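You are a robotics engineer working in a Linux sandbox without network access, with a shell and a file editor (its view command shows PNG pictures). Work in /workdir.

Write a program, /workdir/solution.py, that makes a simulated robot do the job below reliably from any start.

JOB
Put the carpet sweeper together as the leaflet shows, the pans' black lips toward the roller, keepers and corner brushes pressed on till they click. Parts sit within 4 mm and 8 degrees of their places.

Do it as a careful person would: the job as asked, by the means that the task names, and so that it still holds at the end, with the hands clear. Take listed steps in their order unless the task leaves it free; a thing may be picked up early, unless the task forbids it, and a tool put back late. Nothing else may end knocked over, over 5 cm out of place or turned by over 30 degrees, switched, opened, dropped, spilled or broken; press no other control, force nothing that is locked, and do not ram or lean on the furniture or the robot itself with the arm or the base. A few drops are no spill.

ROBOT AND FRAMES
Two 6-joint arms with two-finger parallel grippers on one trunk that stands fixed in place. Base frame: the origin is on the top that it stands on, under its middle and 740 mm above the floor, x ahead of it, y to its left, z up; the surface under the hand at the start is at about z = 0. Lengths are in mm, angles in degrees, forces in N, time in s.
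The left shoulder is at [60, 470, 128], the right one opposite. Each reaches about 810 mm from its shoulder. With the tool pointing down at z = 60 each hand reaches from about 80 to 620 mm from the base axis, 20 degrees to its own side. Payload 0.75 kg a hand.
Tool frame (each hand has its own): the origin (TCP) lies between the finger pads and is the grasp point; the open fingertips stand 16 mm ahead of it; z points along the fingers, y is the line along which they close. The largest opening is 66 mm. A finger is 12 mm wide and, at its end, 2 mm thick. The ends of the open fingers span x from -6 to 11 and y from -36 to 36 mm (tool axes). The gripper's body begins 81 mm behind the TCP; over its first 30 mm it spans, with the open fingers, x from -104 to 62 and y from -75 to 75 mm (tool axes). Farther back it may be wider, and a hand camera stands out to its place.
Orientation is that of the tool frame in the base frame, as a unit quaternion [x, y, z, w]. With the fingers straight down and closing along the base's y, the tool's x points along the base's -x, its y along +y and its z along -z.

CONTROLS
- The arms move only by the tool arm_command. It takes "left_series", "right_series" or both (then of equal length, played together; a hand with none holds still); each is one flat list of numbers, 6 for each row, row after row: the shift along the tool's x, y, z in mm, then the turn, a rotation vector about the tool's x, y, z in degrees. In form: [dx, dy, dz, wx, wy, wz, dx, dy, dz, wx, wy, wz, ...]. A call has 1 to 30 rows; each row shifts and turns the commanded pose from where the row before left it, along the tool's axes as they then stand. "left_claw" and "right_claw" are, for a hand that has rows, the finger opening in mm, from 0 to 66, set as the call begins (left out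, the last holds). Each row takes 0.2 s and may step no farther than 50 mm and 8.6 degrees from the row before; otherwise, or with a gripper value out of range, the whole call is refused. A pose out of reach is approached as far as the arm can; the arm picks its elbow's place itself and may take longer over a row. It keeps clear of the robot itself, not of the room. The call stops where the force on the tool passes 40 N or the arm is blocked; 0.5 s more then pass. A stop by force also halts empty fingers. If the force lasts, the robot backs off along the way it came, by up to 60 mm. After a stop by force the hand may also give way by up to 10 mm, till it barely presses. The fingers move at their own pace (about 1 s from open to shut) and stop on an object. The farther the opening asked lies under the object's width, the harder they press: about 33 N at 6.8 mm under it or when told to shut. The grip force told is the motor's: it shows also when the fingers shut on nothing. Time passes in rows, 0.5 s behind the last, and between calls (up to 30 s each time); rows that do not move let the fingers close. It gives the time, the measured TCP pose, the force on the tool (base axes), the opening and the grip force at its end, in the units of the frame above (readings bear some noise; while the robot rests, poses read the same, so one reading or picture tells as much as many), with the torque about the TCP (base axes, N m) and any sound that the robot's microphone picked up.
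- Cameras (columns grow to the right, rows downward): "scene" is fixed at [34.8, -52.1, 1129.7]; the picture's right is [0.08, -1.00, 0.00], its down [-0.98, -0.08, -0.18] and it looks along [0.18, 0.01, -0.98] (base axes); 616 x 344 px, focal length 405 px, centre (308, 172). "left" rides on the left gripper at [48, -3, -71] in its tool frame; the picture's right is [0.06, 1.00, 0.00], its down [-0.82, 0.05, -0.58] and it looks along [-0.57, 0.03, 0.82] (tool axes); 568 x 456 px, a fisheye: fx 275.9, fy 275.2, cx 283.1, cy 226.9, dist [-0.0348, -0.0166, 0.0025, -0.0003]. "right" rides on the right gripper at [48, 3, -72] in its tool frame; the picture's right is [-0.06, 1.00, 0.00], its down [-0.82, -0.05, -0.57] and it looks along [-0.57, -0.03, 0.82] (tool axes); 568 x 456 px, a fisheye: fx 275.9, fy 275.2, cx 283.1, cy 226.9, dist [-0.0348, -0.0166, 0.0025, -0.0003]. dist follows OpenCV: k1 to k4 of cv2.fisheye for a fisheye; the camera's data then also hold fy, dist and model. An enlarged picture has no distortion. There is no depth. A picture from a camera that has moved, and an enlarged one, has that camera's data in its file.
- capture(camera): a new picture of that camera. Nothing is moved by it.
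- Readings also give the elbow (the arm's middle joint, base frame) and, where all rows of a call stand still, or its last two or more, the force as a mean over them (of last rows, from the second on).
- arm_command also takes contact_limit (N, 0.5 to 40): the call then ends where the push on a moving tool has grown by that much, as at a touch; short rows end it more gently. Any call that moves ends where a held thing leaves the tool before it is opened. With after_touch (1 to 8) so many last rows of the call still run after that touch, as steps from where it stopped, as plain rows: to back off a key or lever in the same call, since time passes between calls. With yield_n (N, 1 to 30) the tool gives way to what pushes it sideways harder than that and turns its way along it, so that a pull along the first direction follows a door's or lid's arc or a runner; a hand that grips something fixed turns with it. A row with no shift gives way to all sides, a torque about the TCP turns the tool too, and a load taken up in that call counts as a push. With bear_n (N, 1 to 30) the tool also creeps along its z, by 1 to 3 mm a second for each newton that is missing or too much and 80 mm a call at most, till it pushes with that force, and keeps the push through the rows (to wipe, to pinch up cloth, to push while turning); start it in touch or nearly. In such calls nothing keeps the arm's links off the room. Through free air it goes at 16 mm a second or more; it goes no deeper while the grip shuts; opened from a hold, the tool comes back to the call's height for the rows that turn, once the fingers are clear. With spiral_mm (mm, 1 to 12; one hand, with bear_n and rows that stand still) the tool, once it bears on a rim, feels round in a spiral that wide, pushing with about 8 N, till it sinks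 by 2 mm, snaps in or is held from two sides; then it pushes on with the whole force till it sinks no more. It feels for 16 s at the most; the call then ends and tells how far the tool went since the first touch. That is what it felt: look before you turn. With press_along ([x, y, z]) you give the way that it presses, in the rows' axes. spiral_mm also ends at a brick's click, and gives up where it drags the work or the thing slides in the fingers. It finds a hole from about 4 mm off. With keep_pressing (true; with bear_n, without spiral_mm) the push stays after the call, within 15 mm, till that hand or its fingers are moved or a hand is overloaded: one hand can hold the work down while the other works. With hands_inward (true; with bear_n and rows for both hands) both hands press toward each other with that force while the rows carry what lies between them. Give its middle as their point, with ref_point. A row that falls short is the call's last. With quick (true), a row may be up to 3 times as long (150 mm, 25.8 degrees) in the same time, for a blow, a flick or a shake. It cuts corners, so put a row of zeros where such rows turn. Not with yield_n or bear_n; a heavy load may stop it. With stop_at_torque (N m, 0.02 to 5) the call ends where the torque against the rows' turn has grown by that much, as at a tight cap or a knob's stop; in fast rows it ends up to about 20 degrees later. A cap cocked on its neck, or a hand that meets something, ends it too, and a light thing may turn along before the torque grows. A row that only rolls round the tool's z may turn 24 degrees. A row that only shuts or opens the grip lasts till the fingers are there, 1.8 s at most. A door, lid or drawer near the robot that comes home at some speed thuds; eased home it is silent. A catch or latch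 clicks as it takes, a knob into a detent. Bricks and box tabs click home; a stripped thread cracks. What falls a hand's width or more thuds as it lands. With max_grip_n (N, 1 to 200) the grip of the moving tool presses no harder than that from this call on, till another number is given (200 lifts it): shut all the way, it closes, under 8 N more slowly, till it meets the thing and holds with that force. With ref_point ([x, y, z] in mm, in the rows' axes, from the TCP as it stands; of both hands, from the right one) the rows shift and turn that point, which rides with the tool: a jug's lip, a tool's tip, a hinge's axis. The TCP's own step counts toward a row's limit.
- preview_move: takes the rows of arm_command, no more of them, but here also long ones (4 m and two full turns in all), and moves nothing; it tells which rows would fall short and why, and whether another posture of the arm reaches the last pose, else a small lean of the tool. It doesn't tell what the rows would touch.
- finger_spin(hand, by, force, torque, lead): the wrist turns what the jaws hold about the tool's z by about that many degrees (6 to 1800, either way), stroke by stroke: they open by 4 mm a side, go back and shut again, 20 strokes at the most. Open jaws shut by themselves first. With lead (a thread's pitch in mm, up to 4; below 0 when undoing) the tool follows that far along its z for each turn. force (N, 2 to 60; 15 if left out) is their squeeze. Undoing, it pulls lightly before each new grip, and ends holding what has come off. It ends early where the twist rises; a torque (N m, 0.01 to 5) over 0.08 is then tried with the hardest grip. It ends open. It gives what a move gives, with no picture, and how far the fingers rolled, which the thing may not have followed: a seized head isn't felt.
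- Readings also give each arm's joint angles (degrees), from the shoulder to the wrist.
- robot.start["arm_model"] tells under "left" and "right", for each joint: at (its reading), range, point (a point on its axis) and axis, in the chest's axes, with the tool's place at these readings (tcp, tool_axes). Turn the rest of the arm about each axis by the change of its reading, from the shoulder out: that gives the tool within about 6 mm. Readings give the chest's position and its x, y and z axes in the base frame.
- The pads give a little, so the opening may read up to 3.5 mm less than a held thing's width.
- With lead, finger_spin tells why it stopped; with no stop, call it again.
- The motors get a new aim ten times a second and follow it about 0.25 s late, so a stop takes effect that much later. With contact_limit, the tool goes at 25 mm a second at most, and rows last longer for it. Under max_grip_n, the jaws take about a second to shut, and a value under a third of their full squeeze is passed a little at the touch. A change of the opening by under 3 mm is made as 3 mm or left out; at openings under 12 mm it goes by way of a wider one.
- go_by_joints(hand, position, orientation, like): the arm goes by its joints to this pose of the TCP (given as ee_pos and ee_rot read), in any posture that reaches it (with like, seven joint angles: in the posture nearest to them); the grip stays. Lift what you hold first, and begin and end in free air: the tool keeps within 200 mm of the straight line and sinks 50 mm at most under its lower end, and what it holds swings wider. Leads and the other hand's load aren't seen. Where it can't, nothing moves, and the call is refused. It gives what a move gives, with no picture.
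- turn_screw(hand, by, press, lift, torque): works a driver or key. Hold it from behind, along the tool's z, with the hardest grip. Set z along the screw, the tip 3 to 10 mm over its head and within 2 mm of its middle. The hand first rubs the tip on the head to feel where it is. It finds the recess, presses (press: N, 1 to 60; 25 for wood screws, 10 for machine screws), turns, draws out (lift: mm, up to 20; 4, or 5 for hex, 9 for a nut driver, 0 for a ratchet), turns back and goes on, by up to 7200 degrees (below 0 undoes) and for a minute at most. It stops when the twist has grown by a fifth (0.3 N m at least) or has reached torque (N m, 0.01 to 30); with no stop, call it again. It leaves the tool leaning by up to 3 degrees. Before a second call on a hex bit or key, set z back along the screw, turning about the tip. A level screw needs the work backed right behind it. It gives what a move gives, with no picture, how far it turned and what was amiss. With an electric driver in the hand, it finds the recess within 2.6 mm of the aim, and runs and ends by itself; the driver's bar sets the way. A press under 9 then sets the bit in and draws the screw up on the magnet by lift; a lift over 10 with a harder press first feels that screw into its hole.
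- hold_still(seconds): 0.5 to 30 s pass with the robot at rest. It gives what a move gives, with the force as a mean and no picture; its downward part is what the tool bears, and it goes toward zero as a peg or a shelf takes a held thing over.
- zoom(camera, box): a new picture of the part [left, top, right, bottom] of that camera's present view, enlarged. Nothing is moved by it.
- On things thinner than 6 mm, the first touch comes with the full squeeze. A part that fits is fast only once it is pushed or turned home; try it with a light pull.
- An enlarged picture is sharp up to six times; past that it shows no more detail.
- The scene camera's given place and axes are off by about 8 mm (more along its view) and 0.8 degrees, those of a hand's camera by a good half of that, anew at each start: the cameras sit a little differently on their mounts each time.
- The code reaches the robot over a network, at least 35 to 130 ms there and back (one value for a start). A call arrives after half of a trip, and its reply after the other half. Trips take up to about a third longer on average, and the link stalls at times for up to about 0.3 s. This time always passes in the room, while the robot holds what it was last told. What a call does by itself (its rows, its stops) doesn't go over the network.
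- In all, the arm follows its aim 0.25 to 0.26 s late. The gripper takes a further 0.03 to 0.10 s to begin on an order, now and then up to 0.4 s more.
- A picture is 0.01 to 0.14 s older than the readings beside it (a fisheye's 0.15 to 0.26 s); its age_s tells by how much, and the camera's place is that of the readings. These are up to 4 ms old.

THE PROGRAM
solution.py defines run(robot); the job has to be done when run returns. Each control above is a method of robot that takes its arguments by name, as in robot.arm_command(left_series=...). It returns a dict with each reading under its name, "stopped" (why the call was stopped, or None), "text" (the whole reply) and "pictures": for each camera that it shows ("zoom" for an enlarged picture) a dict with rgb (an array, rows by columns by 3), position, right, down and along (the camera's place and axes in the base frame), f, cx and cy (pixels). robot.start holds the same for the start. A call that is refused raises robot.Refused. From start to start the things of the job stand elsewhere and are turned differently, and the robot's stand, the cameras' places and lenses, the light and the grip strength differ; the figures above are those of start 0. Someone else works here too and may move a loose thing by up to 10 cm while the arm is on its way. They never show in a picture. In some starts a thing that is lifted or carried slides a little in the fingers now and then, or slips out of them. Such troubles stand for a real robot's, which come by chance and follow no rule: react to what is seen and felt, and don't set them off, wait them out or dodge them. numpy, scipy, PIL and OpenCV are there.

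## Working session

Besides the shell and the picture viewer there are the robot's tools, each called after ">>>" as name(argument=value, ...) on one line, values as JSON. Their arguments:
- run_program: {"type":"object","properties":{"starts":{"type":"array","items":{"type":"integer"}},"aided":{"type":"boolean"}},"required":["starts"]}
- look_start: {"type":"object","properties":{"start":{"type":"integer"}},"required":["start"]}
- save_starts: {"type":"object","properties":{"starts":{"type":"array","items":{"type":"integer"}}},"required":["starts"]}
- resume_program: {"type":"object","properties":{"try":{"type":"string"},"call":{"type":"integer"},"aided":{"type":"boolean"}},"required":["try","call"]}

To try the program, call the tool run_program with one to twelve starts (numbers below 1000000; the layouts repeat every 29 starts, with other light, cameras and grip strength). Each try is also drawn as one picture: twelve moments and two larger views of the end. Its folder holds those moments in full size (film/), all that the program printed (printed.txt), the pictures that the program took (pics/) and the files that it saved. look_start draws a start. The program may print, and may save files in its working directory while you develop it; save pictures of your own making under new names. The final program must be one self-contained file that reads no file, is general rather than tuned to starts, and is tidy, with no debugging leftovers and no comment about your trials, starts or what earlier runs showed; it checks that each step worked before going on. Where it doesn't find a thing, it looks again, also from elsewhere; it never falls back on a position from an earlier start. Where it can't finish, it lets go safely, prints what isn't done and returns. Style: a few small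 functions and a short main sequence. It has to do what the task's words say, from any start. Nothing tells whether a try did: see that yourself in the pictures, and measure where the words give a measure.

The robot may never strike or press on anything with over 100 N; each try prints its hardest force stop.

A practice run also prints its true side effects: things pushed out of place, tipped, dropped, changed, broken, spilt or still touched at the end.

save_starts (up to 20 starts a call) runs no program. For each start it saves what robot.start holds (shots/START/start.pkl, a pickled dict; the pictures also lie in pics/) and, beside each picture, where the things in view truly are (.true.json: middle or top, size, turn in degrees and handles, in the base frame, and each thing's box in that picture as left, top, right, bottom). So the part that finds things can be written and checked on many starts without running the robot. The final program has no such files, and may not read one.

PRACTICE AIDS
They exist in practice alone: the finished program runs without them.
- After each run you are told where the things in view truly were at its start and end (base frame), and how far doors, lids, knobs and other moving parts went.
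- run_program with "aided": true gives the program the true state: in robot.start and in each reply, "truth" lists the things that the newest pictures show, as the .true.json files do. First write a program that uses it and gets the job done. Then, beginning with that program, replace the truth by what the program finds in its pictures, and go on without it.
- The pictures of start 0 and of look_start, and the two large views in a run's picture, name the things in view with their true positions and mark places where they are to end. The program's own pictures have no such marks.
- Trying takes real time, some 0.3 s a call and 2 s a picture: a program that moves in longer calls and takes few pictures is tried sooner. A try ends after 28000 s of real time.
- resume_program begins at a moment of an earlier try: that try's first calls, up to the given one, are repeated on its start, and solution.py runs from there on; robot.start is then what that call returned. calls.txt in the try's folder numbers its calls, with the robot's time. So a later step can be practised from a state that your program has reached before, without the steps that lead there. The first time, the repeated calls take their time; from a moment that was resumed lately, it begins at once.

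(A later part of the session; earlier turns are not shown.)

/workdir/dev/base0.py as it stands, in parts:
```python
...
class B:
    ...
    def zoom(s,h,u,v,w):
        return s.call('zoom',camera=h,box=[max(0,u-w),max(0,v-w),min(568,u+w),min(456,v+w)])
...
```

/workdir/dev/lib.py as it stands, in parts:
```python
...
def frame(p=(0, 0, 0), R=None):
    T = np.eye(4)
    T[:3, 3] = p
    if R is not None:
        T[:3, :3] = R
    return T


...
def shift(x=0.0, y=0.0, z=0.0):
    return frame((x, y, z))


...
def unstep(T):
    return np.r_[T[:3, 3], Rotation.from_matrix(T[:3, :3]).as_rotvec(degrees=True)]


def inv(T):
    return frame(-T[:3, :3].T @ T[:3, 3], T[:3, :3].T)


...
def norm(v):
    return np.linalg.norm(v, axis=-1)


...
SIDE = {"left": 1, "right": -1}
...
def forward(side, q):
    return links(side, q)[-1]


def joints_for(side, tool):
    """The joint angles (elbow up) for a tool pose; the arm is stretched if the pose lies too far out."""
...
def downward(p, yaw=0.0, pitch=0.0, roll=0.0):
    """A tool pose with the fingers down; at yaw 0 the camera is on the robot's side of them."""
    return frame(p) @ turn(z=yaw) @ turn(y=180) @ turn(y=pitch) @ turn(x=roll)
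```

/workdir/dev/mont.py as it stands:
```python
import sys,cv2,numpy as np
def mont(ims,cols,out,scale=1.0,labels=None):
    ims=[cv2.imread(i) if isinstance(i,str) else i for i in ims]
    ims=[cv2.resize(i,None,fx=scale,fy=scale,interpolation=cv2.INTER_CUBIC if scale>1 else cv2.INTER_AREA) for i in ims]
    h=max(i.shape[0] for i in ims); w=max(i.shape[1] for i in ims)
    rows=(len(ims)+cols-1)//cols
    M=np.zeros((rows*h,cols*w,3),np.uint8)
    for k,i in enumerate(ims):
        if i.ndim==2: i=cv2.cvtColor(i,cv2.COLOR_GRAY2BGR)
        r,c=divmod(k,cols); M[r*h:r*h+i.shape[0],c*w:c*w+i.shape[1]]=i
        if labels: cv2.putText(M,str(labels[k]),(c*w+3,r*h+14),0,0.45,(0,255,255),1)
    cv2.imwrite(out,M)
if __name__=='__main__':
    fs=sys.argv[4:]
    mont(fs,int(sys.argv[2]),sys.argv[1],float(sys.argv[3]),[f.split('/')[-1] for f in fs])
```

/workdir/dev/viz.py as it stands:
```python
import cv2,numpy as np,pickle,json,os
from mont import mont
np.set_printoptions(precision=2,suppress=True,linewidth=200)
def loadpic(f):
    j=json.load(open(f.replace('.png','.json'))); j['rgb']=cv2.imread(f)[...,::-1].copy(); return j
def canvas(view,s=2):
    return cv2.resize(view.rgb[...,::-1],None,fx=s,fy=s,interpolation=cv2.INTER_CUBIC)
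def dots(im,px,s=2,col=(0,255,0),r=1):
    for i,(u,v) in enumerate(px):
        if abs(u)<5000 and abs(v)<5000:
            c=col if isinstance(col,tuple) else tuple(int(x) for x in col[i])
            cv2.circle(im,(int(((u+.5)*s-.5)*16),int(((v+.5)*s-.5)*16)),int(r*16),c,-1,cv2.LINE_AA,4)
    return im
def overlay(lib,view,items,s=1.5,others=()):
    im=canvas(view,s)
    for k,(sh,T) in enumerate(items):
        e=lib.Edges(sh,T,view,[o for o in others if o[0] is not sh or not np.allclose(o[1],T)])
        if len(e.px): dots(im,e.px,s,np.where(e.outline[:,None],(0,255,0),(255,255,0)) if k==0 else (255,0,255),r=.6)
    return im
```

View /workdir/out/a.png

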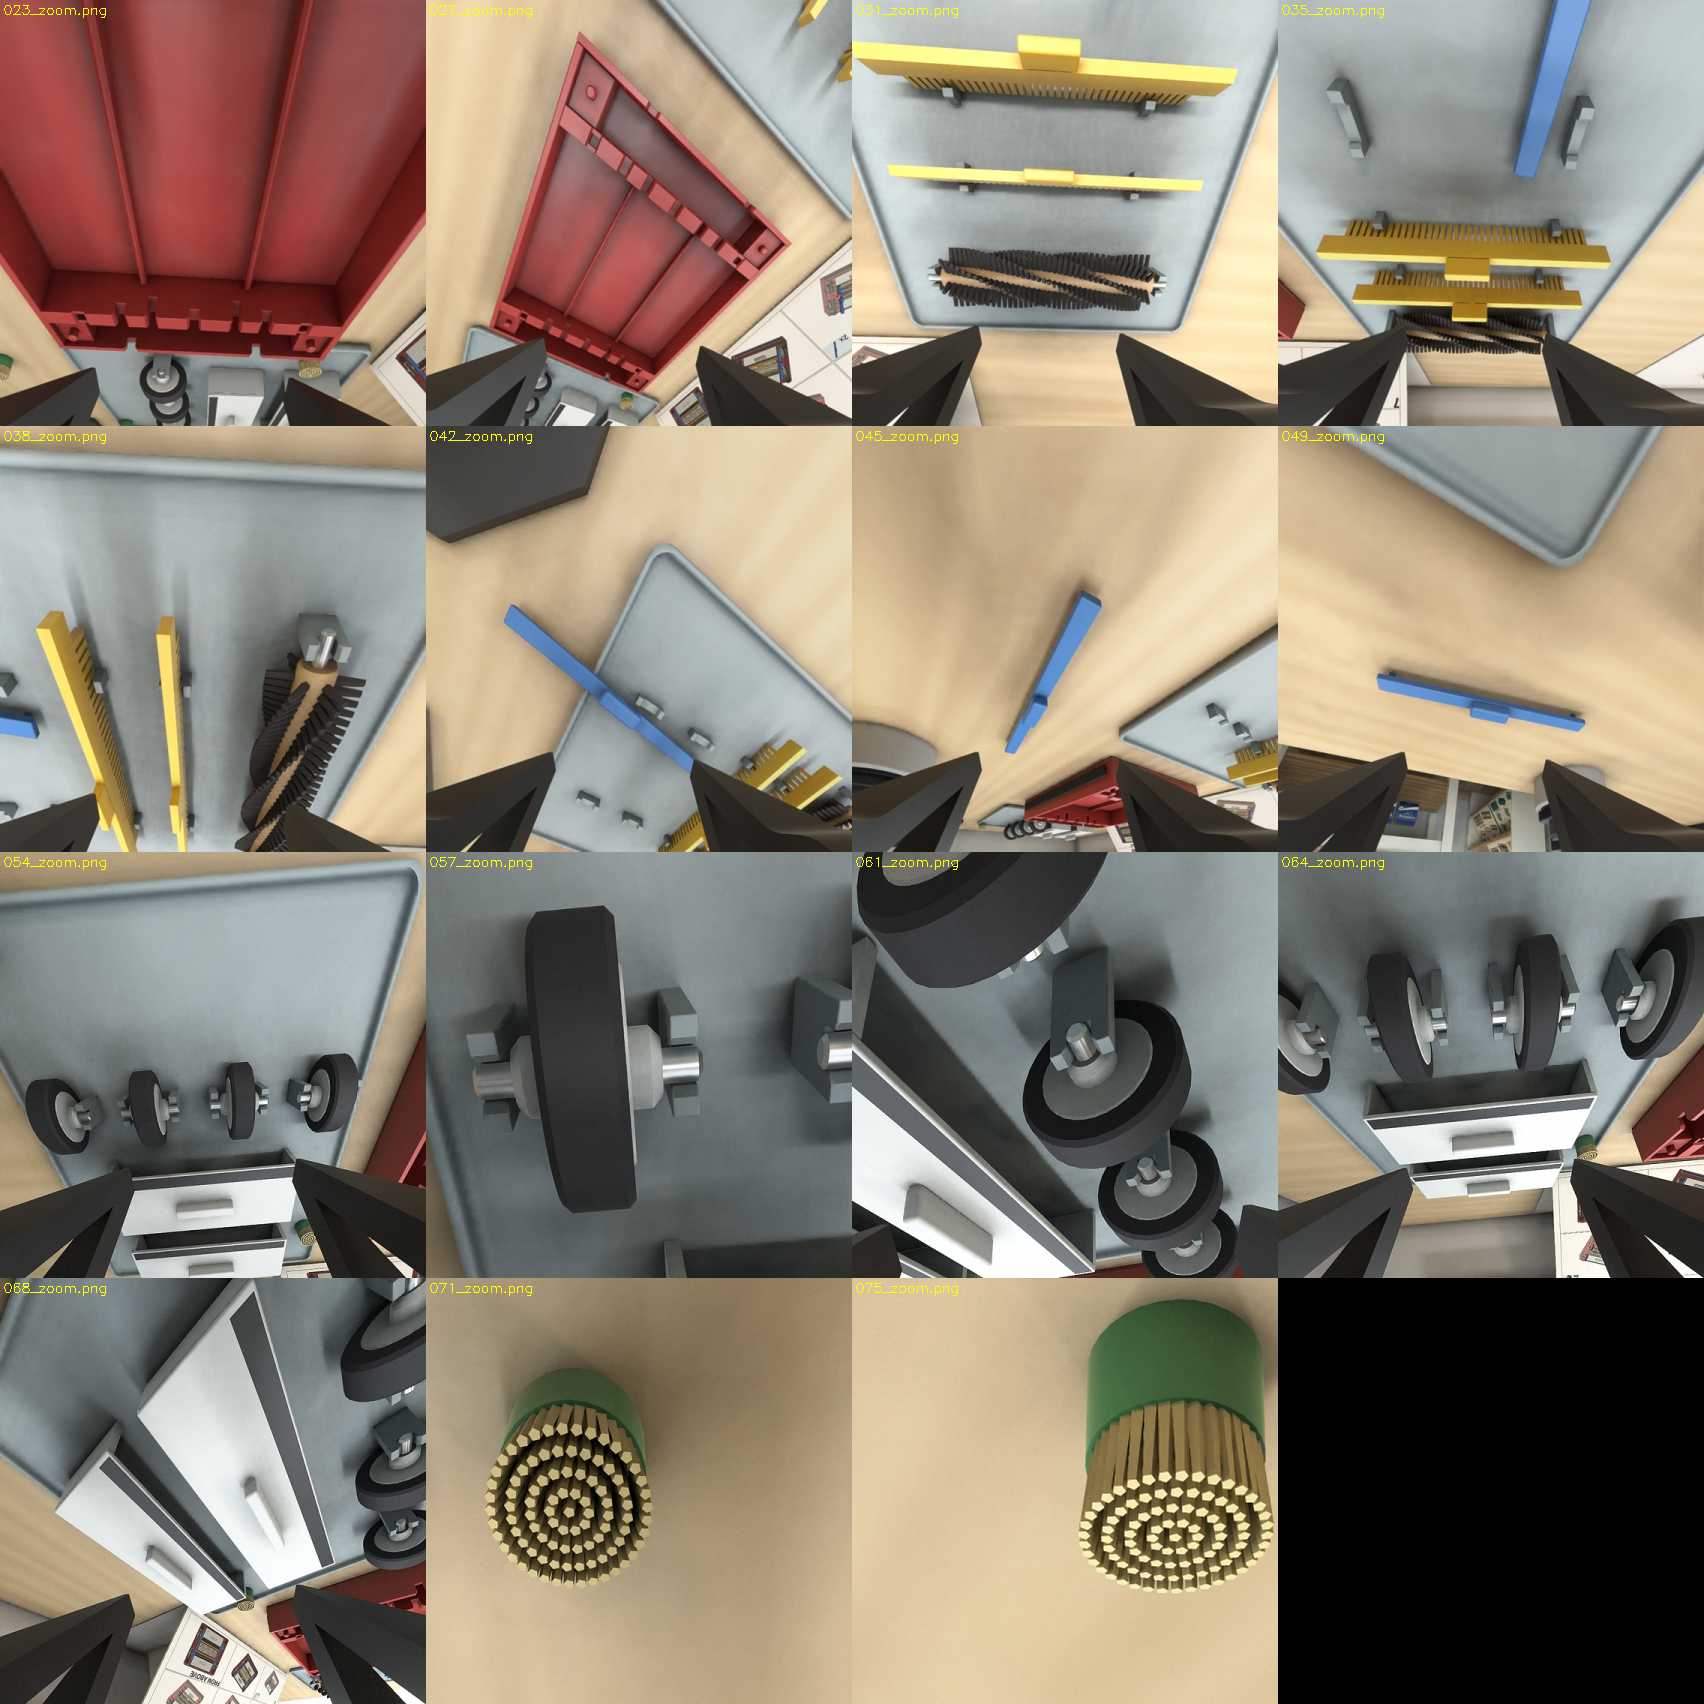

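```bash
cd /workdir; cat > dev/exp.py <<'E'
import sys; sys.path.insert(0,'/workdir/dev')
from lib import *
import pickle,time
class X:
    def __init__(s,robot):
        s.robot=robot; s.r=robot.start; s.log=[]; s.cmd={h:s.tool(h) for h in SIDE}
    def tool(s,h): return frame(s.r[h+'_ee_pos'],Rotation.from_quat(s.r[h+'_ee_rot']).as_matrix())
    def send(s,h,Ts,**k):
        rows=[]
        for T in Ts: rows+=[float(v) for v in unstep(inv(s.cmd[h])@T)]; s.cmd[h]=T
        while rows: s.r=s.robot.arm_command(**{h+'_series':rows[:180]},**k); rows=rows[180:]
        if s.r['stopped']: print(s.r['stopped'])
    def go(s,h,T,**k):
        T0=s.cmd[h]; a,b=joints_for(h,T0),joints_for(h,T)
        n=int(max(norm(T[:3,3]-T0[:3,3])/35,norm(unstep(inv(T0)@T)[3:])/6,abs(a-b).max()/6))+1
        s.send(h,[frame(T0[:3,3]+(T[:3,3]-T0[:3,3])*f,forward(h,a+(b-a)*f)[:3,:3]) for f in np.arange(1,n+1)/n][:-1]+[T,T],**k)
    def jump(s,h,T):
        s.r=s.robot.go_by_joints(hand=h,position=[float(v) for v in T[:3,3]],orientation=[float(v) for v in Rotation.from_matrix(T[:3,:3]).as_quat()]); s.cmd[h]=T
    def rec(s,tag,h,cam=0,zoom=None):
        r=(s.robot.zoom(camera=cam,box=zoom) if zoom else s.robot.capture(camera=cam)) if cam else None
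        s.log.append((tag,h,s.cmd[h],s.r,r))
    def save(s): pickle.dump((s.robot.start,s.log),open('log.pkl','wb'))
E
cat > solution.py <<'E'
import sys; sys.path.insert(0,'/workdir/dev')
from exp import *
def run(robot):
    x=X(robot); t0=time.time()
    x.go('left',downward([330,400,220])); x.go('right',downward([330,-400,220]))
    for h,s in SIDE.items():
        x.rec('pre',h)
        x.jump(h,downward([330,s*400,220])); x.rec('jump',h); print(x.r['text'][:600])
        x.send(h,[x.cmd[h]]); x.rec('jump2',h)
        for T in (downward([320,s*20,130],-s*60),downward([200,s*250,100],0)):
            x.go(h,T); q0=joints_for(h,T)
            for a in np.r_[np.arange(0,1.7,.2),np.arange(1.6,-1.7,-.2),np.arange(-1.6,1.7,.2)]:
                x.send(h,[forward(h,q0+a*np.array([1,1,-1,1,1,1]))]); x.rec('hyst',h)
        x.go(h,downward([330,s*400,220]))
    print(time.time()-t0)
    x.go('left',downward([300,130,200],-90,-40))
    for yaw,o in [(0,66),(0,0),(45,30),(90,66),(90,0),(135,66),(180,66),(180,20)]:
        x.go('right',downward([280,-110,170],yaw),right_claw=o); x.send('right',[x.cmd['right']]*3); x.rec('grip','right','left'); x.rec('own','right','right')
    print(time.time()-t0)
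    x.save()
E
```

```text
(no output)
```

>>> run_program(starts=[1,8], aided=true)

```text
start 1: the program ran to its end; ended at 202 s after 217 calls; force stops 0; side effects: none; picture: runs/009_start1/film.png
truly, at the start (base frame, mm): carpet sweeper housing middle [341.0, 15.0, 24.0], turned -89.0 degrees; brush roller middle [460.0, 321.0, 29.0], turned -93.0 degrees; sweeper comb middle [395.0, 324.0, 31.0], turned -93.0 degrees; dust pan middle [475.0, -310.0, 30.0], turned -90.0 degrees; sweeper wheel middle [309.0, -214.0, 31.0], turned -90.0 degrees; sweeper wheel middle [309.0, -278.0, 31.0], turned -90.0 degrees; sweeper comb middle [350.0, 326.0, 31.0], turned -93.0 degrees; dust pan middle [388.0, -310.0, 30.0], turned -90.0 degrees; sweeper wheel middle [309.0, -342.0, 31.0], turned -90.0 degrees; sweeper wheel middle [309.0, -406.0, 31.0], turned -90.0 degrees; axle keeper middle [549.0, 315.0, 14.0], turned -152.0 degrees; corner brush middle [192.0, -102.0, 12.0], turned 31.0 degrees; corner brush middle [172.0, -286.0, 12.0], turned 175.0 degrees; axle keeper middle [109.0, -34.0, 12.0], turned 8.0 degrees; corner brush middle [118.0, -192.0, 12.0], turned -124.0 degrees; corner brush middle [225.0, -214.0, 16.0], turned -71.0 degrees
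truly, at the end (base frame, mm): carpet sweeper housing middle [341.0, 15.0, 24.0], turned -89.0 degrees; brush roller middle [460.0, 321.0, 29.0], turned -93.0 degrees; dust pan middle [475.0, -310.0, 30.0], turned -90.0 degrees; sweeper wheel middle [309.0, -214.0, 31.0], turned -90.0 degrees; sweeper wheel middle [309.0, -278.0, 31.0], turned -90.0 degrees; sweeper comb middle [350.0, 326.0, 31.0], turned -93.0 degrees; dust pan middle [388.0, -310.0, 30.0], turned -90.0 degrees; sweeper wheel middle [309.0, -342.0, 31.0], turned -90.0 degrees; sweeper wheel middle [309.0, -406.0, 31.0], turned -90.0 degrees; axle keeper middle [549.0, 315.0, 14.0], turned -152.0 degrees; corner brush middle [192.0, -102.0, 12.0], turned 31.0 degrees; corner brush middle [172.0, -286.0, 12.0], turned 175.0 degrees; axle keeper middle [109.0, -34.0, 12.0], turned 8.0 degrees; corner brush middle [118.0, -192.0, 12.0], turned -124.0 degrees; corner brush middle [225.0, -214.0, 16.0], turned -71.0 degrees; parts tray middle [363.0, -310.0, 18.0], turned -90.0 degrees
time: 5.8
left_ee_pos: [330.2, 401.1, 218.6]
left_ee_rot: [0.002, 1.0, 0.0, -0.002]
left_force: [0.9, 0.6, 0.5]
left_torque: [-0.04, 0.06, -0.05]
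left_opening: 65.9
left_grasp_force: 0.1
left_joint angles: [14.3, -15.0, 0.0, 107.8, 0.0, 87.4, 14.0]
left_elbow: [41.1, 474.9, 433.0]
right_ee_pos: [330.1, -402.5, 220.0]
right_ee_rot: [-0.001, 1.0, 0.0, -0.003]
right_force: [2.3, 0.9, 1.5]
right_torque: [-0.04, 0.08, 0.06]
right_opening: 65.9
right_grasp_force: 0.0
right_joint angles: [13.9, -15.0, 0.0, 107.5, 0.1, 87.8, 13.7]
right_elbow: [41.0, -474.8, 433.1]
chest position: [0.1, -0.0, 128.0]
c
time: 87.8
left_ee_pos: [326.7, 400.1, 213.9]
left_ee_rot: [-0.003, 1.0, 0.006, -0.011]
left_force: [-3.5, 0.8, -2.6]
left_torque: [0.06, -0.05, 0.07]
left_opening: 65.9
left_grasp_force: 0.1
left_joint angles: [15.0, -14.8, 0.0, 108.5, -0.3, 87.6, 15.2]
left_elbow: [42.1, 475.0, 433.1]
right_ee_pos: [329.4, -401.3, 218.5]
right_ee_rot: [-0.002, 1.0, 0.0, -0.002]
right_force: [-0.3, -0.2, 1.0]
right_torque: [0.01, 0.05, 0.03]
right_opening: 65.9
right_grasp_force: 0.1
right_joint angles: [14.3, -15.1, 0.0, 108.0, 0.1, 87.3, 14.0]
right_elbow: [39.9, -475.0, 433.0]
chest position: [0.1, -0.0, 1
113.6650800704956
154.25606417655945

start 8: the program ran to its end; ended at 196 s after 217 calls; force stops 0; side effects: none; picture: runs/009_start8/film.png
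truly, at the start (base frame, mm): carpet sweeper housing middle [338.0, -5.0, 24.0], turned -90.0 degrees; brush roller middle [463.0, 292.0, 29.0], turned -89.0 degrees; sweeper comb middle [398.0, 291.0, 31.0], turned -89.0 degrees; dust pan middle [475.0, -310.0, 30.0], turned -90.0 degrees; sweeper wheel middle [309.0, -214.0, 31.0], turned -90.0 degrees; sweeper wheel middle [309.0, -278.0, 31.0], turned -90.0 degrees; sweeper comb middle [353.0, 290.0, 31.0], turned -89.0 degrees; dust pan middle [388.0, -310.0, 30.0], turned -90.0 degrees; sweeper wheel middle [309.0, -342.0, 31.0], turned -90.0 degrees; sweeper wheel middle [309.0, -406.0, 31.0], turned -90.0 degrees; axle keeper middle [209.0, 169.0, 15.0], turned 96.0 degrees; corner brush middle [165.0, -103.0, 12.0], turned -147.0 degrees; corner brush middle [126.0, -216.0, 12.0], turned 51.0 degrees; axle keeper middle [220.0, 303.0, 16.0], turned 1.0 degrees; corner brush middle [270.0, -164.0, 12.0], turned -9.0 degrees; corner brush middle [101.0, -76.0, 12.0], turned -21.0 degrees
truly, at the end (base frame, mm): carpet sweeper housing middle [338.0, -5.0, 24.0], turned -90.0 degrees; brush roller middle [463.0, 292.0, 29.0], turned -89.0 degrees; sweeper comb middle [398.0, 291.0, 31.0], turned -89.0 degrees; dust pan middle [475.0, -310.0, 30.0], turned -90.0 degrees; sweeper wheel middle [309.0, -214.0, 31.0], turned -90.0 degrees; sweeper wheel middle [309.0, -278.0, 31.0], turned -90.0 degrees; sweeper comb middle [353.0, 290.0, 31.0], turned -89.0 degrees; dust pan middle [388.0, -310.0, 30.0], turned -90.0 degrees; sweeper wheel middle [309.0, -342.0, 31.0], turned -90.0 degrees; sweeper wheel middle [309.0, -406.0, 31.0], turned -90.0 degrees; axle keeper middle [209.0, 169.0, 15.0], turned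 96.0 degrees; corner brush middle [165.0, -103.0, 12.0], turned -147.0 degrees; corner brush middle [126.0, -216.0, 12.0], turned 51.0 degrees; axle keeper middle [220.0, 303.0, 16.0], turned 1.0 degrees; corner brush middle [270.0, -164.0, 12.0], turned -9.0 degrees; corner brush middle [101.0, -76.0, 12.0], turned -21.0 degrees
time: 6.2
left_ee_pos: [330.2, 400.2, 215.8]
left_ee_rot: [0.001, 1.0, -0.001, -0.006]
left_force: [2.1, -0.4, 1.3]
left_torque: [-0.06, 0.02, 0.0]
left_opening: 66.1
left_grasp_force: 0.0
left_joint angles: [14.3, -14.6, 0.0, 108.0, 0.2, 87.3, 14.2]
left_elbow: [41.8, 474.1, 432.9]
right_ee_pos: [331.3, -398.3, 219.1]
right_ee_rot: [-0.001, 1.0, 0.0, -0.002]
right_force: [2.5, 1.8, 1.4]
right_torque: [-0.05, 0.04, -0.06]
right_opening: 66.1
right_grasp_force: 0.1
right_joint angles: [14.7, -14.7, 0.0, 107.4, 0.1, 87.4, 14.6]
right_elbow: [42.0, -475.0, 432.9]
chest position: [-0.0, 0.1, 128.0
time: 84.5
left_ee_pos: [327.3, 400.8, 213.2]
left_ee_rot: [0.0, 1.0, 0.006, -0.01]
left_force: [-2.1, 0.3, -1.0]
left_torque: [0.02, -0.04, 0.05]
left_opening: 66.1
left_grasp_force: 0.1
left_joint angles: [14.8, -14.7, 0.0, 108.6, -0.4, 87.4, 14.7]
left_elbow: [42.0, 475.0, 433.0]
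right_ee_pos: [329.6, -399.7, 218.9]
right_ee_rot: [-0.001, 1.0, 0.001, -0.002]
right_force: [0.3, -1.0, 1.1]
right_torque: [-0.02, -0.01, -0.02]
right_opening: 66.1
right_grasp_force: 0.0
right_joint angles: [14.5, -15.0, 0.0, 107.8, 0.1, 87.4, 14.3]
right_elbow: [40.3, -475.0, 433.0]
chest position: [-0.0, 0.1, 1
108.19799566268921
143.99253845214844
```

```bash
cd /workdir/dev; export OMP_NUM_THREADS=1 OPENBLAS_NUM_THREADS=1; cat > t5.py <<'E'
from lib import *
from viz import *
np.set_printoptions(precision=2,suppress=True,linewidth=200)
for s in (1,8):
    st,log=pickle.load(open(f'../runs/009_start{s}/log.pkl','rb'))
    def tool(r,h): return frame(r[h+'_ee_pos'],Rotation.from_quat(r[h+'_ee_rot']).as_matrix())
    if s==1: print(st.keys()); print(log[1][3]['text'][-500:])
    k=0
    for tag,h,cmd,r,p in log:
        if tag in('pre','jump','jump2'): print(tag,h,r['time'],joints_for(h,cmd)-joints_for(h,tool(r,h)))
        if tag=='hyst':
            if k%43==0: q0=joints_for(h,cmd)
            if (s==1 and k<43) or k%43 in (8,25,42): print(h,k,(joints_for(h,cmd)-q0)[0].round(1),(joints_for(h,tool(r,h))-q0),joints_for(h,cmd)-joints_for(h,tool(r,h)),np.array(r[h+'_force']))
            k+=1
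E
python3 t5.py; cd ..; python3 dev/mont.py out/a.png 4 0.8 $(ls runs/009_start1/pics/*left.png | tail -8) $(ls runs/009_start1/pics/*right.png | tail -8 | head -4)
```

```text
dict_keys(['stopped', 'text', 'time', 'left_ee_pos', 'left_ee_rot', 'left_force', 'left_torque', 'left_opening', 'left_grasp_force', 'left_joint angles', 'left_elbow', 'right_ee_pos', 'right_ee_rot', 'right_force', 'right_torque', 'right_opening', 'right_grasp_force', 'right_joint angles', 'right_elbow', 'chest position', 'chest axes', 'truth', 'pictures', 'arm_model'])
.9
left_grasp_force: 0.1
left_joint angles: [14.3, -15.0, 0.0, 107.8, 0.0, 87.4, 14.0]
left_elbow: [41.1, 474.9, 433.0]
right_ee_pos: [330.1, -402.5, 220.0]
right_ee_rot: [-0.001, 1.0, 0.0, -0.003]
right_force: [2.3, 0.9, 1.5]
right_torque: [-0.04, 0.08, 0.06]
right_opening: 65.9
right_grasp_force: 0.0
right_joint angles: [13.9, -15.0, 0.0, 107.5, 0.1, 87.8, 13.7]
right_elbow: [41.0, -474.8, 433.1]
chest position: [0.1, -0.0, 128.0]
chest axes: [[1.0, 0.0, 0.0], [0.0, 1.0, 0.0], [0.0, 0.0, 1.0]]
pre left 5.0 [-0.77 -0.12 -0.03  0.97  0.03 -0.93]
jump left 5.8 [-0.27 -0.14 -0.13  0.06  0.06 -0.5 ]
jump2 left 6.7 [-0.22 -0.14 -0.18 -0.05  0.07 -0.45]
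left 0 0.0 [ 0.08 -0.22  2.52  0.1  -0.65 -0.44] [-0.08  0.22 -2.52 -0.1   0.65  0.44] [-1.7  3.4 -1.3]
left 1 0.2 [ 0.12  0.15  1.84  0.17 -0.44 -0.05] [ 0.08  0.05 -2.04  0.03  0.64  0.25] [-3.5  4.4 -0.7]
left 2 0.4 [ 0.22  0.27  1.61  0.27 -0.27  0.21] [ 0.18  0.13 -2.01  0.13  0.67  0.19] [-3.7  4.4 -1.4]
left 3 0.6 [0.3  0.8  1.   0.66 0.3  0.27] [ 0.3  -0.2  -1.6  -0.06  0.3   0.33] [-3.3  5.3 -1.5]
left 4 0.8 [0.63 0.87 0.93 0.67 0.29 0.5 ] [ 0.17 -0.07 -1.73  0.13  0.51  0.3 ] [-2.9  3.6 -0.6]
left 5 1.0 [0.75 1.53 0.24 1.   0.9  0.6 ] [ 0.25 -0.53 -1.24 -0.    0.1   0.4 ] [-2.7  4.3 -0.9]
left 6 1.2 [0.95 1.53 0.18 1.01 0.94 0.8 ] [ 0.25 -0.33 -1.38  0.19  0.26  0.4 ] [-3.6  5.6 -1.9]
left 7 1.4 [ 1.3   1.65 -0.02  1.02  1.02  1.  ] [ 0.1  -0.25 -1.38  0.38  0.38  0.4 ] [-3.3  4.1 -0.9]
left 8 1.6 [ 1.26  2.11 -0.59  1.48  1.5   1.47] [ 0.34 -0.51 -1.01  0.12  0.1   0.13] [-3.1  5.7 -1.3]
left 9 1.6 [ 1.28  2.14 -0.65  1.48  1.54  1.49] [ 0.32 -0.54 -0.95  0.12  0.06  0.11] [-3.3  4.9 -1.4]
left 10 1.4 [ 1.34  2.26 -0.88  1.44  1.48  1.54] [ 0.06 -0.86 -0.52 -0.04 -0.08 -0.14] [-1.   2.3 -0.2]
left 11 1.2 [ 1.3   2.28 -0.9   1.49  1.39  1.5 ] [-0.1  -1.08 -0.3  -0.29 -0.19 -0.3 ] [-0.4  1.  -0.7]
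left 12 1.0 [ 1.29  2.24 -0.72  1.09  1.03  1.5 ] [-0.29 -1.24 -0.28 -0.09 -0.03 -0.5 ] [ 2.6 -3.6  0.9]
left 13 0.8 [ 0.98  2.2  -0.52  1.02  0.98  1.25] [-0.18 -1.4  -0.28 -0.22 -0.18 -0.45] [-0.1  0.5  0.7]
left 14 0.6 [ 0.89  2.19 -0.44  0.76  0.65  0.6 ] [-0.29 -1.59 -0.16 -0.16 -0.05 -0.  ] [ 2.5 -3.8  0. ]
left 15 0.4 [ 0.55  2.19 -0.4   0.75  0.61  0.42] [-0.15 -1.79  0.   -0.35 -0.21 -0.02] [ 1.  -0.9 -0.9]
left 16 0.2 [ 0.56  2.15 -0.15  0.51  0.13  0.43] [-0.36 -1.95 -0.05 -0.31  0.07 -0.23] [ 3.2 -5.4 -0.2]
left 17 0.0 [0.32 2.19 0.06 0.23 0.13 0.31] [-0.32 -2.19 -0.06 -0.23 -0.13 -0.31] [ 3.8 -5.6  0.1]
left 18 -0.2 [0.11 1.97 0.22 0.03 0.07 0.27] [-0.31 -2.17 -0.02 -0.23 -0.27 -0.47] [ 2.6 -5.4  0. ]
left 19 -0.4 [-0.02  1.65  0.47 -0.57 -0.2   0.17] [-0.38 -2.05 -0.07  0.17 -0.2  -0.57] [ 4.  -5.2  0.4]
left 20 -0.6 [-0.28  1.51  0.75 -0.53 -0.45 -0.09] [-0.32 -2.11 -0.15 -0.07 -0.15 -0.51] [ 2.1 -4.9 -0.7]
left 21 -0.8 [-0.51  1.49  0.73 -0.59 -0.31 -0.32] [-0.29 -2.29  0.07 -0.21 -0.49 -0.48] [ 2.2 -4.1  0.5]
left 22 -1.0 [-0.98  0.93  1.23 -0.71 -0.98 -0.77] [-0.02 -1.93 -0.23 -0.29 -0.02 -0.23] [ 3.1 -6.   1. ]
left 23 -1.2 [-0.99  0.79  1.46 -0.97 -1.1  -1.02] [-0.21 -1.99 -0.26 -0.23 -0.1  -0.18] [ 1.8 -5.   0.4]
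left 24 -1.4 [-0.97  0.54  1.69 -1.56 -1.43 -0.96] [-0.43 -1.94 -0.29  0.16  0.03 -0.44] [ 2.7 -5.8  0.2]
left 25 -1.6 [-1.37  0.48  1.68 -1.56 -1.37 -1.27] [-0.23 -2.08 -0.08 -0.04 -0.23 -0.33] [ 3.3 -6.1 -0.1]
left 26 -1.6 [-1.38  0.45  1.73 -1.56 -1.38 -1.27] [-0.22 -2.05 -0.13 -0.04 -0.22 -0.33] [ 3.9 -5.6  0. ]
left 27 -1.4 [-1.38  0.3   2.16 -1.56 -1.66 -1.26] [-0.02 -1.7  -0.76  0.16  0.26 -0.14] [ 3.2 -6.6  0.5]
left 28 -1.2 [-1.36  0.33  2.09 -1.27 -1.44 -1.27] [ 0.16 -1.53 -0.89  0.07  0.24  0.07] [ 1.1 -3.2 -0.2]
left 29 -1.0 [-1.15  0.27  2.19 -1.26 -1.48 -1.16] [ 0.15 -1.27 -1.19  0.26  0.48  0.16] [-0.1 -1.1 -1.4]
left 30 -0.8 [-1.06  0.27  2.11 -0.91 -1.32 -1.25] [ 0.26 -1.07 -1.31  0.11  0.52  0.45] [-1.6  0.7 -0.9]
left 31 -0.6 [-0.77  0.29  1.11 -0.77 -0.12 -0.98] [ 0.17 -0.89 -0.51  0.17 -0.48  0.38] [-3.9  4.4 -0.4]
left 32 -0.4 [-0.55  0.28  1.03 -0.7  -0.13 -0.77] [ 0.15 -0.68 -0.63  0.3  -0.27  0.37] [-2.4  2.2 -0.1]
left 33 -0.2 [-0.25  0.39  0.91 -0.6  -0.06 -0.48] [ 0.05 -0.59 -0.71  0.4  -0.14  0.28] [-2.6  3.9 -1.2]
left 34 0.0 [-0.29  0.54  0.95 -0.26  0.08 -0.53] [ 0.29 -0.54 -0.95  0.26 -0.08  0.53] [-3.7  5.3 -0.8]
left 35 0.2 [-0.14  0.59  0.88  0.23 -0.27 -0.06] [ 0.34 -0.39 -1.08 -0.03  0.47  0.26] [-1.2  1.2  0. ]
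left 36 0.4 [0.16 0.84 0.88 0.2  0.24 0.3 ] [ 0.24 -0.44 -1.28  0.2   0.16  0.1 ] [-2.7  5.1 -1.2]
left 37 0.6 [0.35 1.29 0.39 0.45 0.55 0.33] [ 0.25 -0.69 -0.99  0.15  0.05  0.27] [-2.4  5.3 -1. ]
left 38 0.8 [0.54 1.32 0.26 0.55 0.71 0.52] [ 0.26 -0.52 -1.06  0.25  0.09  0.28] [-2.5  3.9 -1. ]
left 39 1.0 [0.84 1.44 0.19 0.61 0.81 0.72] [ 0.16 -0.44 -1.19  0.39  0.19  0.28] [-3.4  5.7 -1.4]
left 40 1.2 [ 0.83  1.89 -0.56  1.05  1.48  0.7 ] [ 0.37 -0.69 -0.64  0.15 -0.28  0.5 ] [-3.8  5.4 -1.5]
left 41 1.4 [ 1.21  1.95 -0.68  1.06  1.54  0.92] [ 0.19 -0.55 -0.72  0.34 -0.14  0.48] [-2.5  5.  -0.2]
left 42 1.6 [ 1.37  2.26 -0.96  1.38  1.94  1.48] [ 0.23 -0.66 -0.64  0.22 -0.34  0.12] [-3.   4.6 -0.6]
left 51 1.6 [ 1.41  1.71 -0.41  1.57  1.21  1.4 ] [ 0.19 -0.11 -1.19  0.03  0.39  0.2 ] [-1.1  2.  -1. ]
left 68 -1.6 [-1.59 -0.3   1.24 -1.31 -1.32 -1.55] [-0.01 -1.3   0.36 -0.29 -0.28 -0.05] [ 1.7 -3.1 -0.5]
left 85 1.6 [ 1.29  1.99 -0.52  1.39  1.01  1.24] [ 0.31 -0.39 -1.08  0.21  0.59  0.36] [-1.8  1.7 -0.5]
pre right 87.0 [ 0.28  0.28 -0.3  -0.17 -0.18  0.52]
jump right 87.8 [ 0.27  0.01 -0.3  -0.06  0.06  0.5 ]
jump2 right 88.7 [ 0.26  0.03 -0.35 -0.06  0.1   0.5 ]
right 94 1.6 [ 1.3   2.   -0.63  1.53  1.59  1.35] [ 0.3  -0.4  -0.97  0.07  0.01  0.25] [-2.8 -5.  -0.4]
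right 111 -1.6 [-1.3   0.29  2.19 -1.21 -1.82 -1.11] [-0.3  -1.89 -0.59 -0.39  0.22 -0.49] [1.6 3.7 0.2]
right 128 1.6 [ 1.25  1.91 -0.4   1.45  1.09  1.44] [ 0.35 -0.31 -1.2   0.15  0.51  0.16] [ 0.3 -1.6  1. ]
right 137 1.6 [ 1.17  1.59 -0.32  1.5   1.15  0.96] [ 0.43  0.01 -1.28  0.1   0.45  0.64] [-0.4 -2.7 -0.9]
right 154 -1.6 [-1.37 -0.73  1.59 -1.61 -1.41 -1.3 ] [-0.23 -0.87  0.01  0.01 -0.19 -0.3 ] [ 1.9  3.1 -0.9]
right 171 1.6 [ 1.35  1.47 -0.24  1.37  1.38  1.2 ] [ 0.25  0.13 -1.36  0.23  0.22  0.4 ] [-1.1 -3.1 -0.9]
pre left 5.4 [-0.29 -0.46 -0.    1.11  0.27 -0.35]
jump left 6.2 [-0.25 -0.49 -0.35  0.28  0.2  -0.38]
jump2 left 7.0 [-0.2  -0.44 -0.45  0.06  0.2  -0.31]
left 8 1.6 [ 1.41  2.13 -0.63  1.33  1.57  1.52] [ 0.19 -0.53 -0.97  0.27  0.03  0.08] [-1.6  2.3 -0.7]
left 25 -1.6 [-1.19  0.2   2.18 -1.44 -1.77 -1.34] [-0.41 -1.8  -0.58 -0.16  0.17 -0.26] [ 4.3 -5.7  0.3]
left 42 1.6 [ 1.19  2.13 -0.61  1.47  1.52  1.19] [ 0.41 -0.53 -0.99  0.13  0.08  0.41] [-2.5  3.9 -0.8]
left 51 1.6 [ 1.32  1.8  -0.48  1.57  1.19  1.31] [ 0.28 -0.2  -1.12  0.03  0.41  0.29] [-1.3  2.2 -0.8]
left 68 -1.6 [-1.48 -0.68  1.59 -1.2  -1.34 -1.38] [-0.12 -0.92  0.01 -0.4  -0.26 -0.22] [ 2.5 -1.6  0.1]
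left 85 1.6 [ 1.28  1.76 -0.44  1.56  1.19  1.16] [ 0.32 -0.16 -1.16  0.04  0.41  0.44] [-2.6  1.2 -0.9]
pre right 83.7 [ 0.05  0.03 -0.09 -0.22  0.11  0.18]
jump right 84.5 [ 0.04 -0.08 -0.14 -0.17  0.02  0.16]
jump2 right 85.2 [-0.03 -0.06 -0.25 -0.06  0.09  0.09]
right 94 1.6 [ 1.25  2.28 -0.91  1.55  1.85  1.14] [ 0.35 -0.68 -0.69  0.05 -0.25  0.46] [-3.  -5.8 -0.7]
right 111 -1.6 [-1.42  0.6   1.68 -1.36 -1.41 -1.48] [-0.18 -2.2  -0.08 -0.24 -0.19 -0.12] [ 2.7  4.4 -0.4]
right 128 1.6 [ 1.42  1.77 -0.12  1.42  1.12  1.3 ] [ 0.18 -0.17 -1.48  0.18  0.48  0.3 ] [-1.4 -4.7 -0.9]
right 137 1.6 [ 1.44  1.52 -0.46  1.4   1.31  1.5 ] [ 0.16  0.08 -1.14  0.2   0.29  0.1 ] [-1.2 -2.5 -0.3]
right 154 -1.6 [-1.42 -0.66  1.6  -1.11 -1.33 -1.36] [-0.18 -0.94 -0.   -0.49 -0.27 -0.24] [ 1.5  1.9 -1.2]
right 171 1.6 [ 1.26  1.69 -0.65  1.43  1.48  1.2 ] [ 0.34 -0.09 -0.95  0.17  0.12  0.4 ] [-1.3 -2.4  0.2]
```

View /workdir/out/a.png

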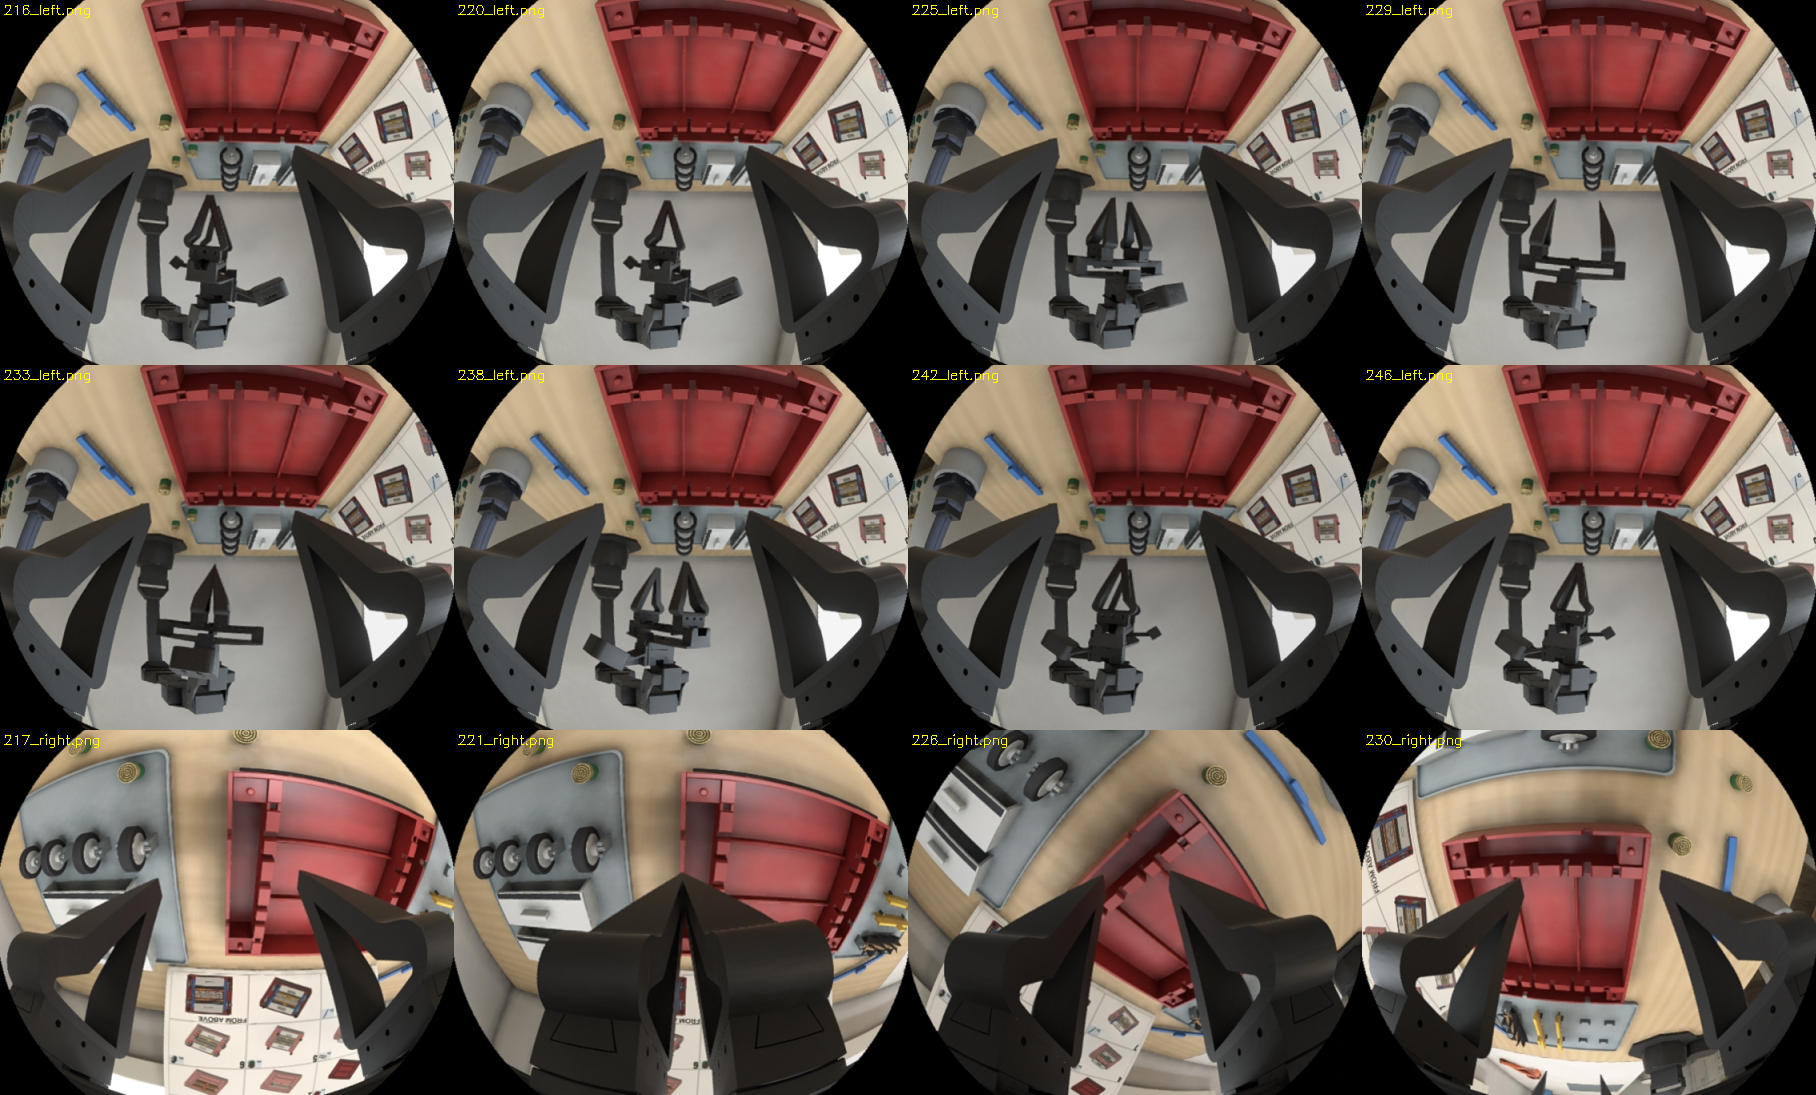

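```bash
cd /workdir; cat > solution.py <<'E'
import sys; sys.path.insert(0,'/workdir/dev')
from exp import *
def run(robot):
    x=X(robot); t0=time.time(); rng=np.random.default_rng(1)
    x.go('left',downward([330,400,220])); x.go('right',downward([330,-400,220]))
    h,s=('left',1) if robot.start['truth'][0]['centre'][1]>0 else ('right',-1)
    x.jump(h,downward([330,s*400,220]))
    for pi,T in enumerate((downward([320,s*20,110],-s*60),downward([260,s*120,110],0))):
        x.go(h,T)
        for vi,(up,lat,n,still) in enumerate([(20,1.2,1,1),(20,1.2,3,1),(20,1.2,6,1),(40,2.5,2,1),(40,2.5,5,1),(20,0,3,1),(20,1.2,3,4)]):
            for k in range(6):
                G=shift(*rng.uniform(-2,2,3))@T; q1=joints_for(h,G); q0=joints_for(h,shift(z=up)@G)+lat*np.array([1,0,0,1,0,1])
                x.send(h,[forward(h,q0)]*2+[forward(h,q0+(q1-q0)*f) for f in np.arange(1,n+1)/n]+[G]*still); x.rec(('app',pi,vi),h)
                m=(1,2,4,8,2,4)[k]
                x.send(h,[shift(z=-12*f)@G for f in np.arange(1,m+1)/m]+[shift(z=-12)@G]); x.rec(('down',pi,vi,m),h)
    print(time.time()-t0)
    x.save()
E
cat > dev/t6.py <<'E'
from lib import *
from viz import *
import sys,collections
for f in sys.argv[1:]:
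    st,log=pickle.load(open(f+'/log.pkl','rb'))
    def tool(r,h): return frame(r[h+'_ee_pos'],Rotation.from_quat(r[h+'_ee_rot']).as_matrix())
    D=collections.defaultdict(list)
    for tag,h,cmd,r,p in log:
        T=tool(r,h); e=np.r_[T[:3,3]-cmd[:3,3],unstep(T@inv(cmd))[5],joints_for(h,cmd)-joints_for(h,T)]
        if tag[0]=='app': D[tag].append(e); e0=e
        else: D[('down',tag[1],tag[3])].append(e-e0)
    for k in sorted(D): v=np.array(D[k]); print(k,'mean',v.mean(0),'sd',v.std(0))
E
```

```text
(no output)
```

>>> run_program(starts=[1,8], aided=true)

```text
start 1: the program crashed; ended at 71 s after 41 calls; force stops 0; side effects: none; picture: runs/010_start1/film.png
truly, at the start (base frame, mm): carpet sweeper housing middle [341.0, 15.0, 24.0], turned -89.0 degrees; brush roller middle [460.0, 321.0, 29.0], turned -93.0 degrees; sweeper comb middle [395.0, 324.0, 31.0], turned -93.0 degrees; dust pan middle [475.0, -310.0, 30.0], turned -90.0 degrees; sweeper wheel middle [309.0, -214.0, 31.0], turned -90.0 degrees; sweeper wheel middle [309.0, -278.0, 31.0], turned -90.0 degrees; sweeper comb middle [350.0, 326.0, 31.0], turned -93.0 degrees; dust pan middle [388.0, -310.0, 30.0], turned -90.0 degrees; sweeper wheel middle [309.0, -342.0, 31.0], turned -90.0 degrees; sweeper wheel middle [309.0, -406.0, 31.0], turned -90.0 degrees; axle keeper middle [549.0, 315.0, 14.0], turned -152.0 degrees; corner brush middle [192.0, -102.0, 12.0], turned 31.0 degrees; corner brush middle [172.0, -286.0, 12.0], turned 175.0 degrees; axle keeper middle [109.0, -34.0, 12.0], turned 8.0 degrees; corner brush middle [118.0, -192.0, 12.0], turned -124.0 degrees; corner brush middle [225.0, -214.0, 16.0], turned -71.0 degrees
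truly, at the end (base frame, mm): carpet sweeper housing middle [341.0, 15.0, 24.0], turned -89.0 degrees; brush roller middle [460.0, 321.0, 29.0], turned -93.0 degrees; sweeper comb middle [395.0, 324.0, 31.0], turned -93.0 degrees; dust pan middle [475.0, -310.0, 30.0], turned -90.0 degrees; sweeper wheel middle [309.0, -214.0, 31.0], turned -90.0 degrees; sweeper wheel middle [309.0, -278.0, 31.0], turned -90.0 degrees; sweeper comb middle [350.0, 326.0, 31.0], turned -93.0 degrees; dust pan middle [388.0, -310.0, 30.0], turned -90.0 degrees; sweeper wheel middle [309.0, -342.0, 31.0], turned -90.0 degrees; sweeper wheel middle [309.0, -406.0, 31.0], turned -90.0 degrees; axle keeper middle [549.0, 315.0, 14.0], turned -152.0 degrees; corner brush middle [192.0, -102.0, 12.0], turned 31.0 degrees; corner brush middle [172.0, -286.0, 12.0], turned 175.0 degrees; axle keeper middle [109.0, -34.0, 12.0], turned 8.0 degrees; corner brush middle [118.0, -192.0, 12.0], turned -124.0 degrees; corner brush middle [225.0, -214.0, 16.0], turned -71.0 degrees
Traceback (most recent call last):
  File "solution.py", line 13, in run
    x.send(h,[forward(h,q0)]*2+[forward(h,q0+(q1-q0)*f) for f in np.arange(1,n+1)/n]+[G]*still); x.rec(('app',pi,vi),h)
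    ~~~~~~^^^^^^^^^^^^^^^^^^^^^^^^^^^^^^^^^^^^^^^^^^^^^^^^^^^^^^^^^^^^^^^^^^^^^^^^^^^^^^^^^^^^^
  File "/workdir/dev/exp.py", line 11, in send
    while rows: s.r=s.robot.arm_command(**{h+'_series':rows[:180]},**k); rows=rows[180:]
                    ~~~~~~~~~~~~~~~~~~~^^^^^^^^^^^^^^^^^^^^^^^^^^^^^^^^
Refused: row 1 steps farther than a row can; nothing moved

start 8: the program crashed; ended at 70 s after 41 calls; force stops 0; side effects: none; picture: runs/010_start8/film.png
truly, at the start (base frame, mm): carpet sweeper housing middle [338.0, -5.0, 24.0], turned -90.0 degrees; brush roller middle [463.0, 292.0, 29.0], turned -89.0 degrees; sweeper comb middle [398.0, 291.0, 31.0], turned -89.0 degrees; dust pan middle [475.0, -310.0, 30.0], turned -90.0 degrees; sweeper wheel middle [309.0, -214.0, 31.0], turned -90.0 degrees; sweeper wheel middle [309.0, -278.0, 31.0], turned -90.0 degrees; sweeper comb middle [353.0, 290.0, 31.0], turned -89.0 degrees; dust pan middle [388.0, -310.0, 30.0], turned -90.0 degrees; sweeper wheel middle [309.0, -342.0, 31.0], turned -90.0 degrees; sweeper wheel middle [309.0, -406.0, 31.0], turned -90.0 degrees; axle keeper middle [209.0, 169.0, 15.0], turned 96.0 degrees; corner brush middle [165.0, -103.0, 12.0], turned -147.0 degrees; corner brush middle [126.0, -216.0, 12.0], turned 51.0 degrees; axle keeper middle [220.0, 303.0, 16.0], turned 1.0 degrees; corner brush middle [270.0, -164.0, 12.0], turned -9.0 degrees; corner brush middle [101.0, -76.0, 12.0], turned -21.0 degrees
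truly, at the end (base frame, mm): carpet sweeper housing middle [338.0, -5.0, 24.0], turned -90.0 degrees; brush roller middle [463.0, 292.0, 29.0], turned -89.0 degrees; sweeper comb middle [398.0, 291.0, 31.0], turned -89.0 degrees; dust pan middle [475.0, -310.0, 30.0], turned -90.0 degrees; sweeper wheel middle [309.0, -214.0, 31.0], turned -90.0 degrees; sweeper wheel middle [309.0, -278.0, 31.0], turned -90.0 degrees; sweeper comb middle [353.0, 290.0, 31.0], turned -89.0 degrees; dust pan middle [388.0, -310.0, 30.0], turned -90.0 degrees; sweeper wheel middle [309.0, -342.0, 31.0], turned -90.0 degrees; sweeper wheel middle [309.0, -406.0, 31.0], turned -90.0 degrees; axle keeper middle [209.0, 169.0, 15.0], turned 96.0 degrees; corner brush middle [165.0, -103.0, 12.0], turned -147.0 degrees; corner brush middle [126.0, -216.0, 12.0], turned 51.0 degrees; axle keeper middle [220.0, 303.0, 16.0], turned 1.0 degrees; corner brush middle [270.0, -164.0, 12.0], turned -9.0 degrees; corner brush middle [101.0, -76.0, 12.0], turned -21.0 degrees
Traceback (most recent call last):
  File "solution.py", line 13, in run
    x.send(h,[forward(h,q0)]*2+[forward(h,q0+(q1-q0)*f) for f in np.arange(1,n+1)/n]+[G]*still); x.rec(('app',pi,vi),h)
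    ~~~~~~^^^^^^^^^^^^^^^^^^^^^^^^^^^^^^^^^^^^^^^^^^^^^^^^^^^^^^^^^^^^^^^^^^^^^^^^^^^^^^^^^^^^^
  File "/workdir/dev/exp.py", line 11, in send
    while rows: s.r=s.robot.arm_command(**{h+'_series':rows[:180]},**k); rows=rows[180:]
                    ~~~~~~~~~~~~~~~~~~~^^^^^^^^^^^^^^^^^^^^^^^^^^^^^^^^
Refused: row 1 steps farther than a row can; nothing moved
```

```bash
cd /workdir/dev; python3 t6.py ../runs/010_start1 ../runs/010_start8
```

```text
Traceback (most recent call last):
  File "/workdir/dev/t6.py", line 5, in <module>
    st,log=pickle.load(open(f+'/log.pkl','rb'))
                       ~~~~^^^^^^^^^^^^^^^^^^^
FileNotFoundError: [Errno 2] No such file or directory: '../runs/010_start1/log.pkl'
```

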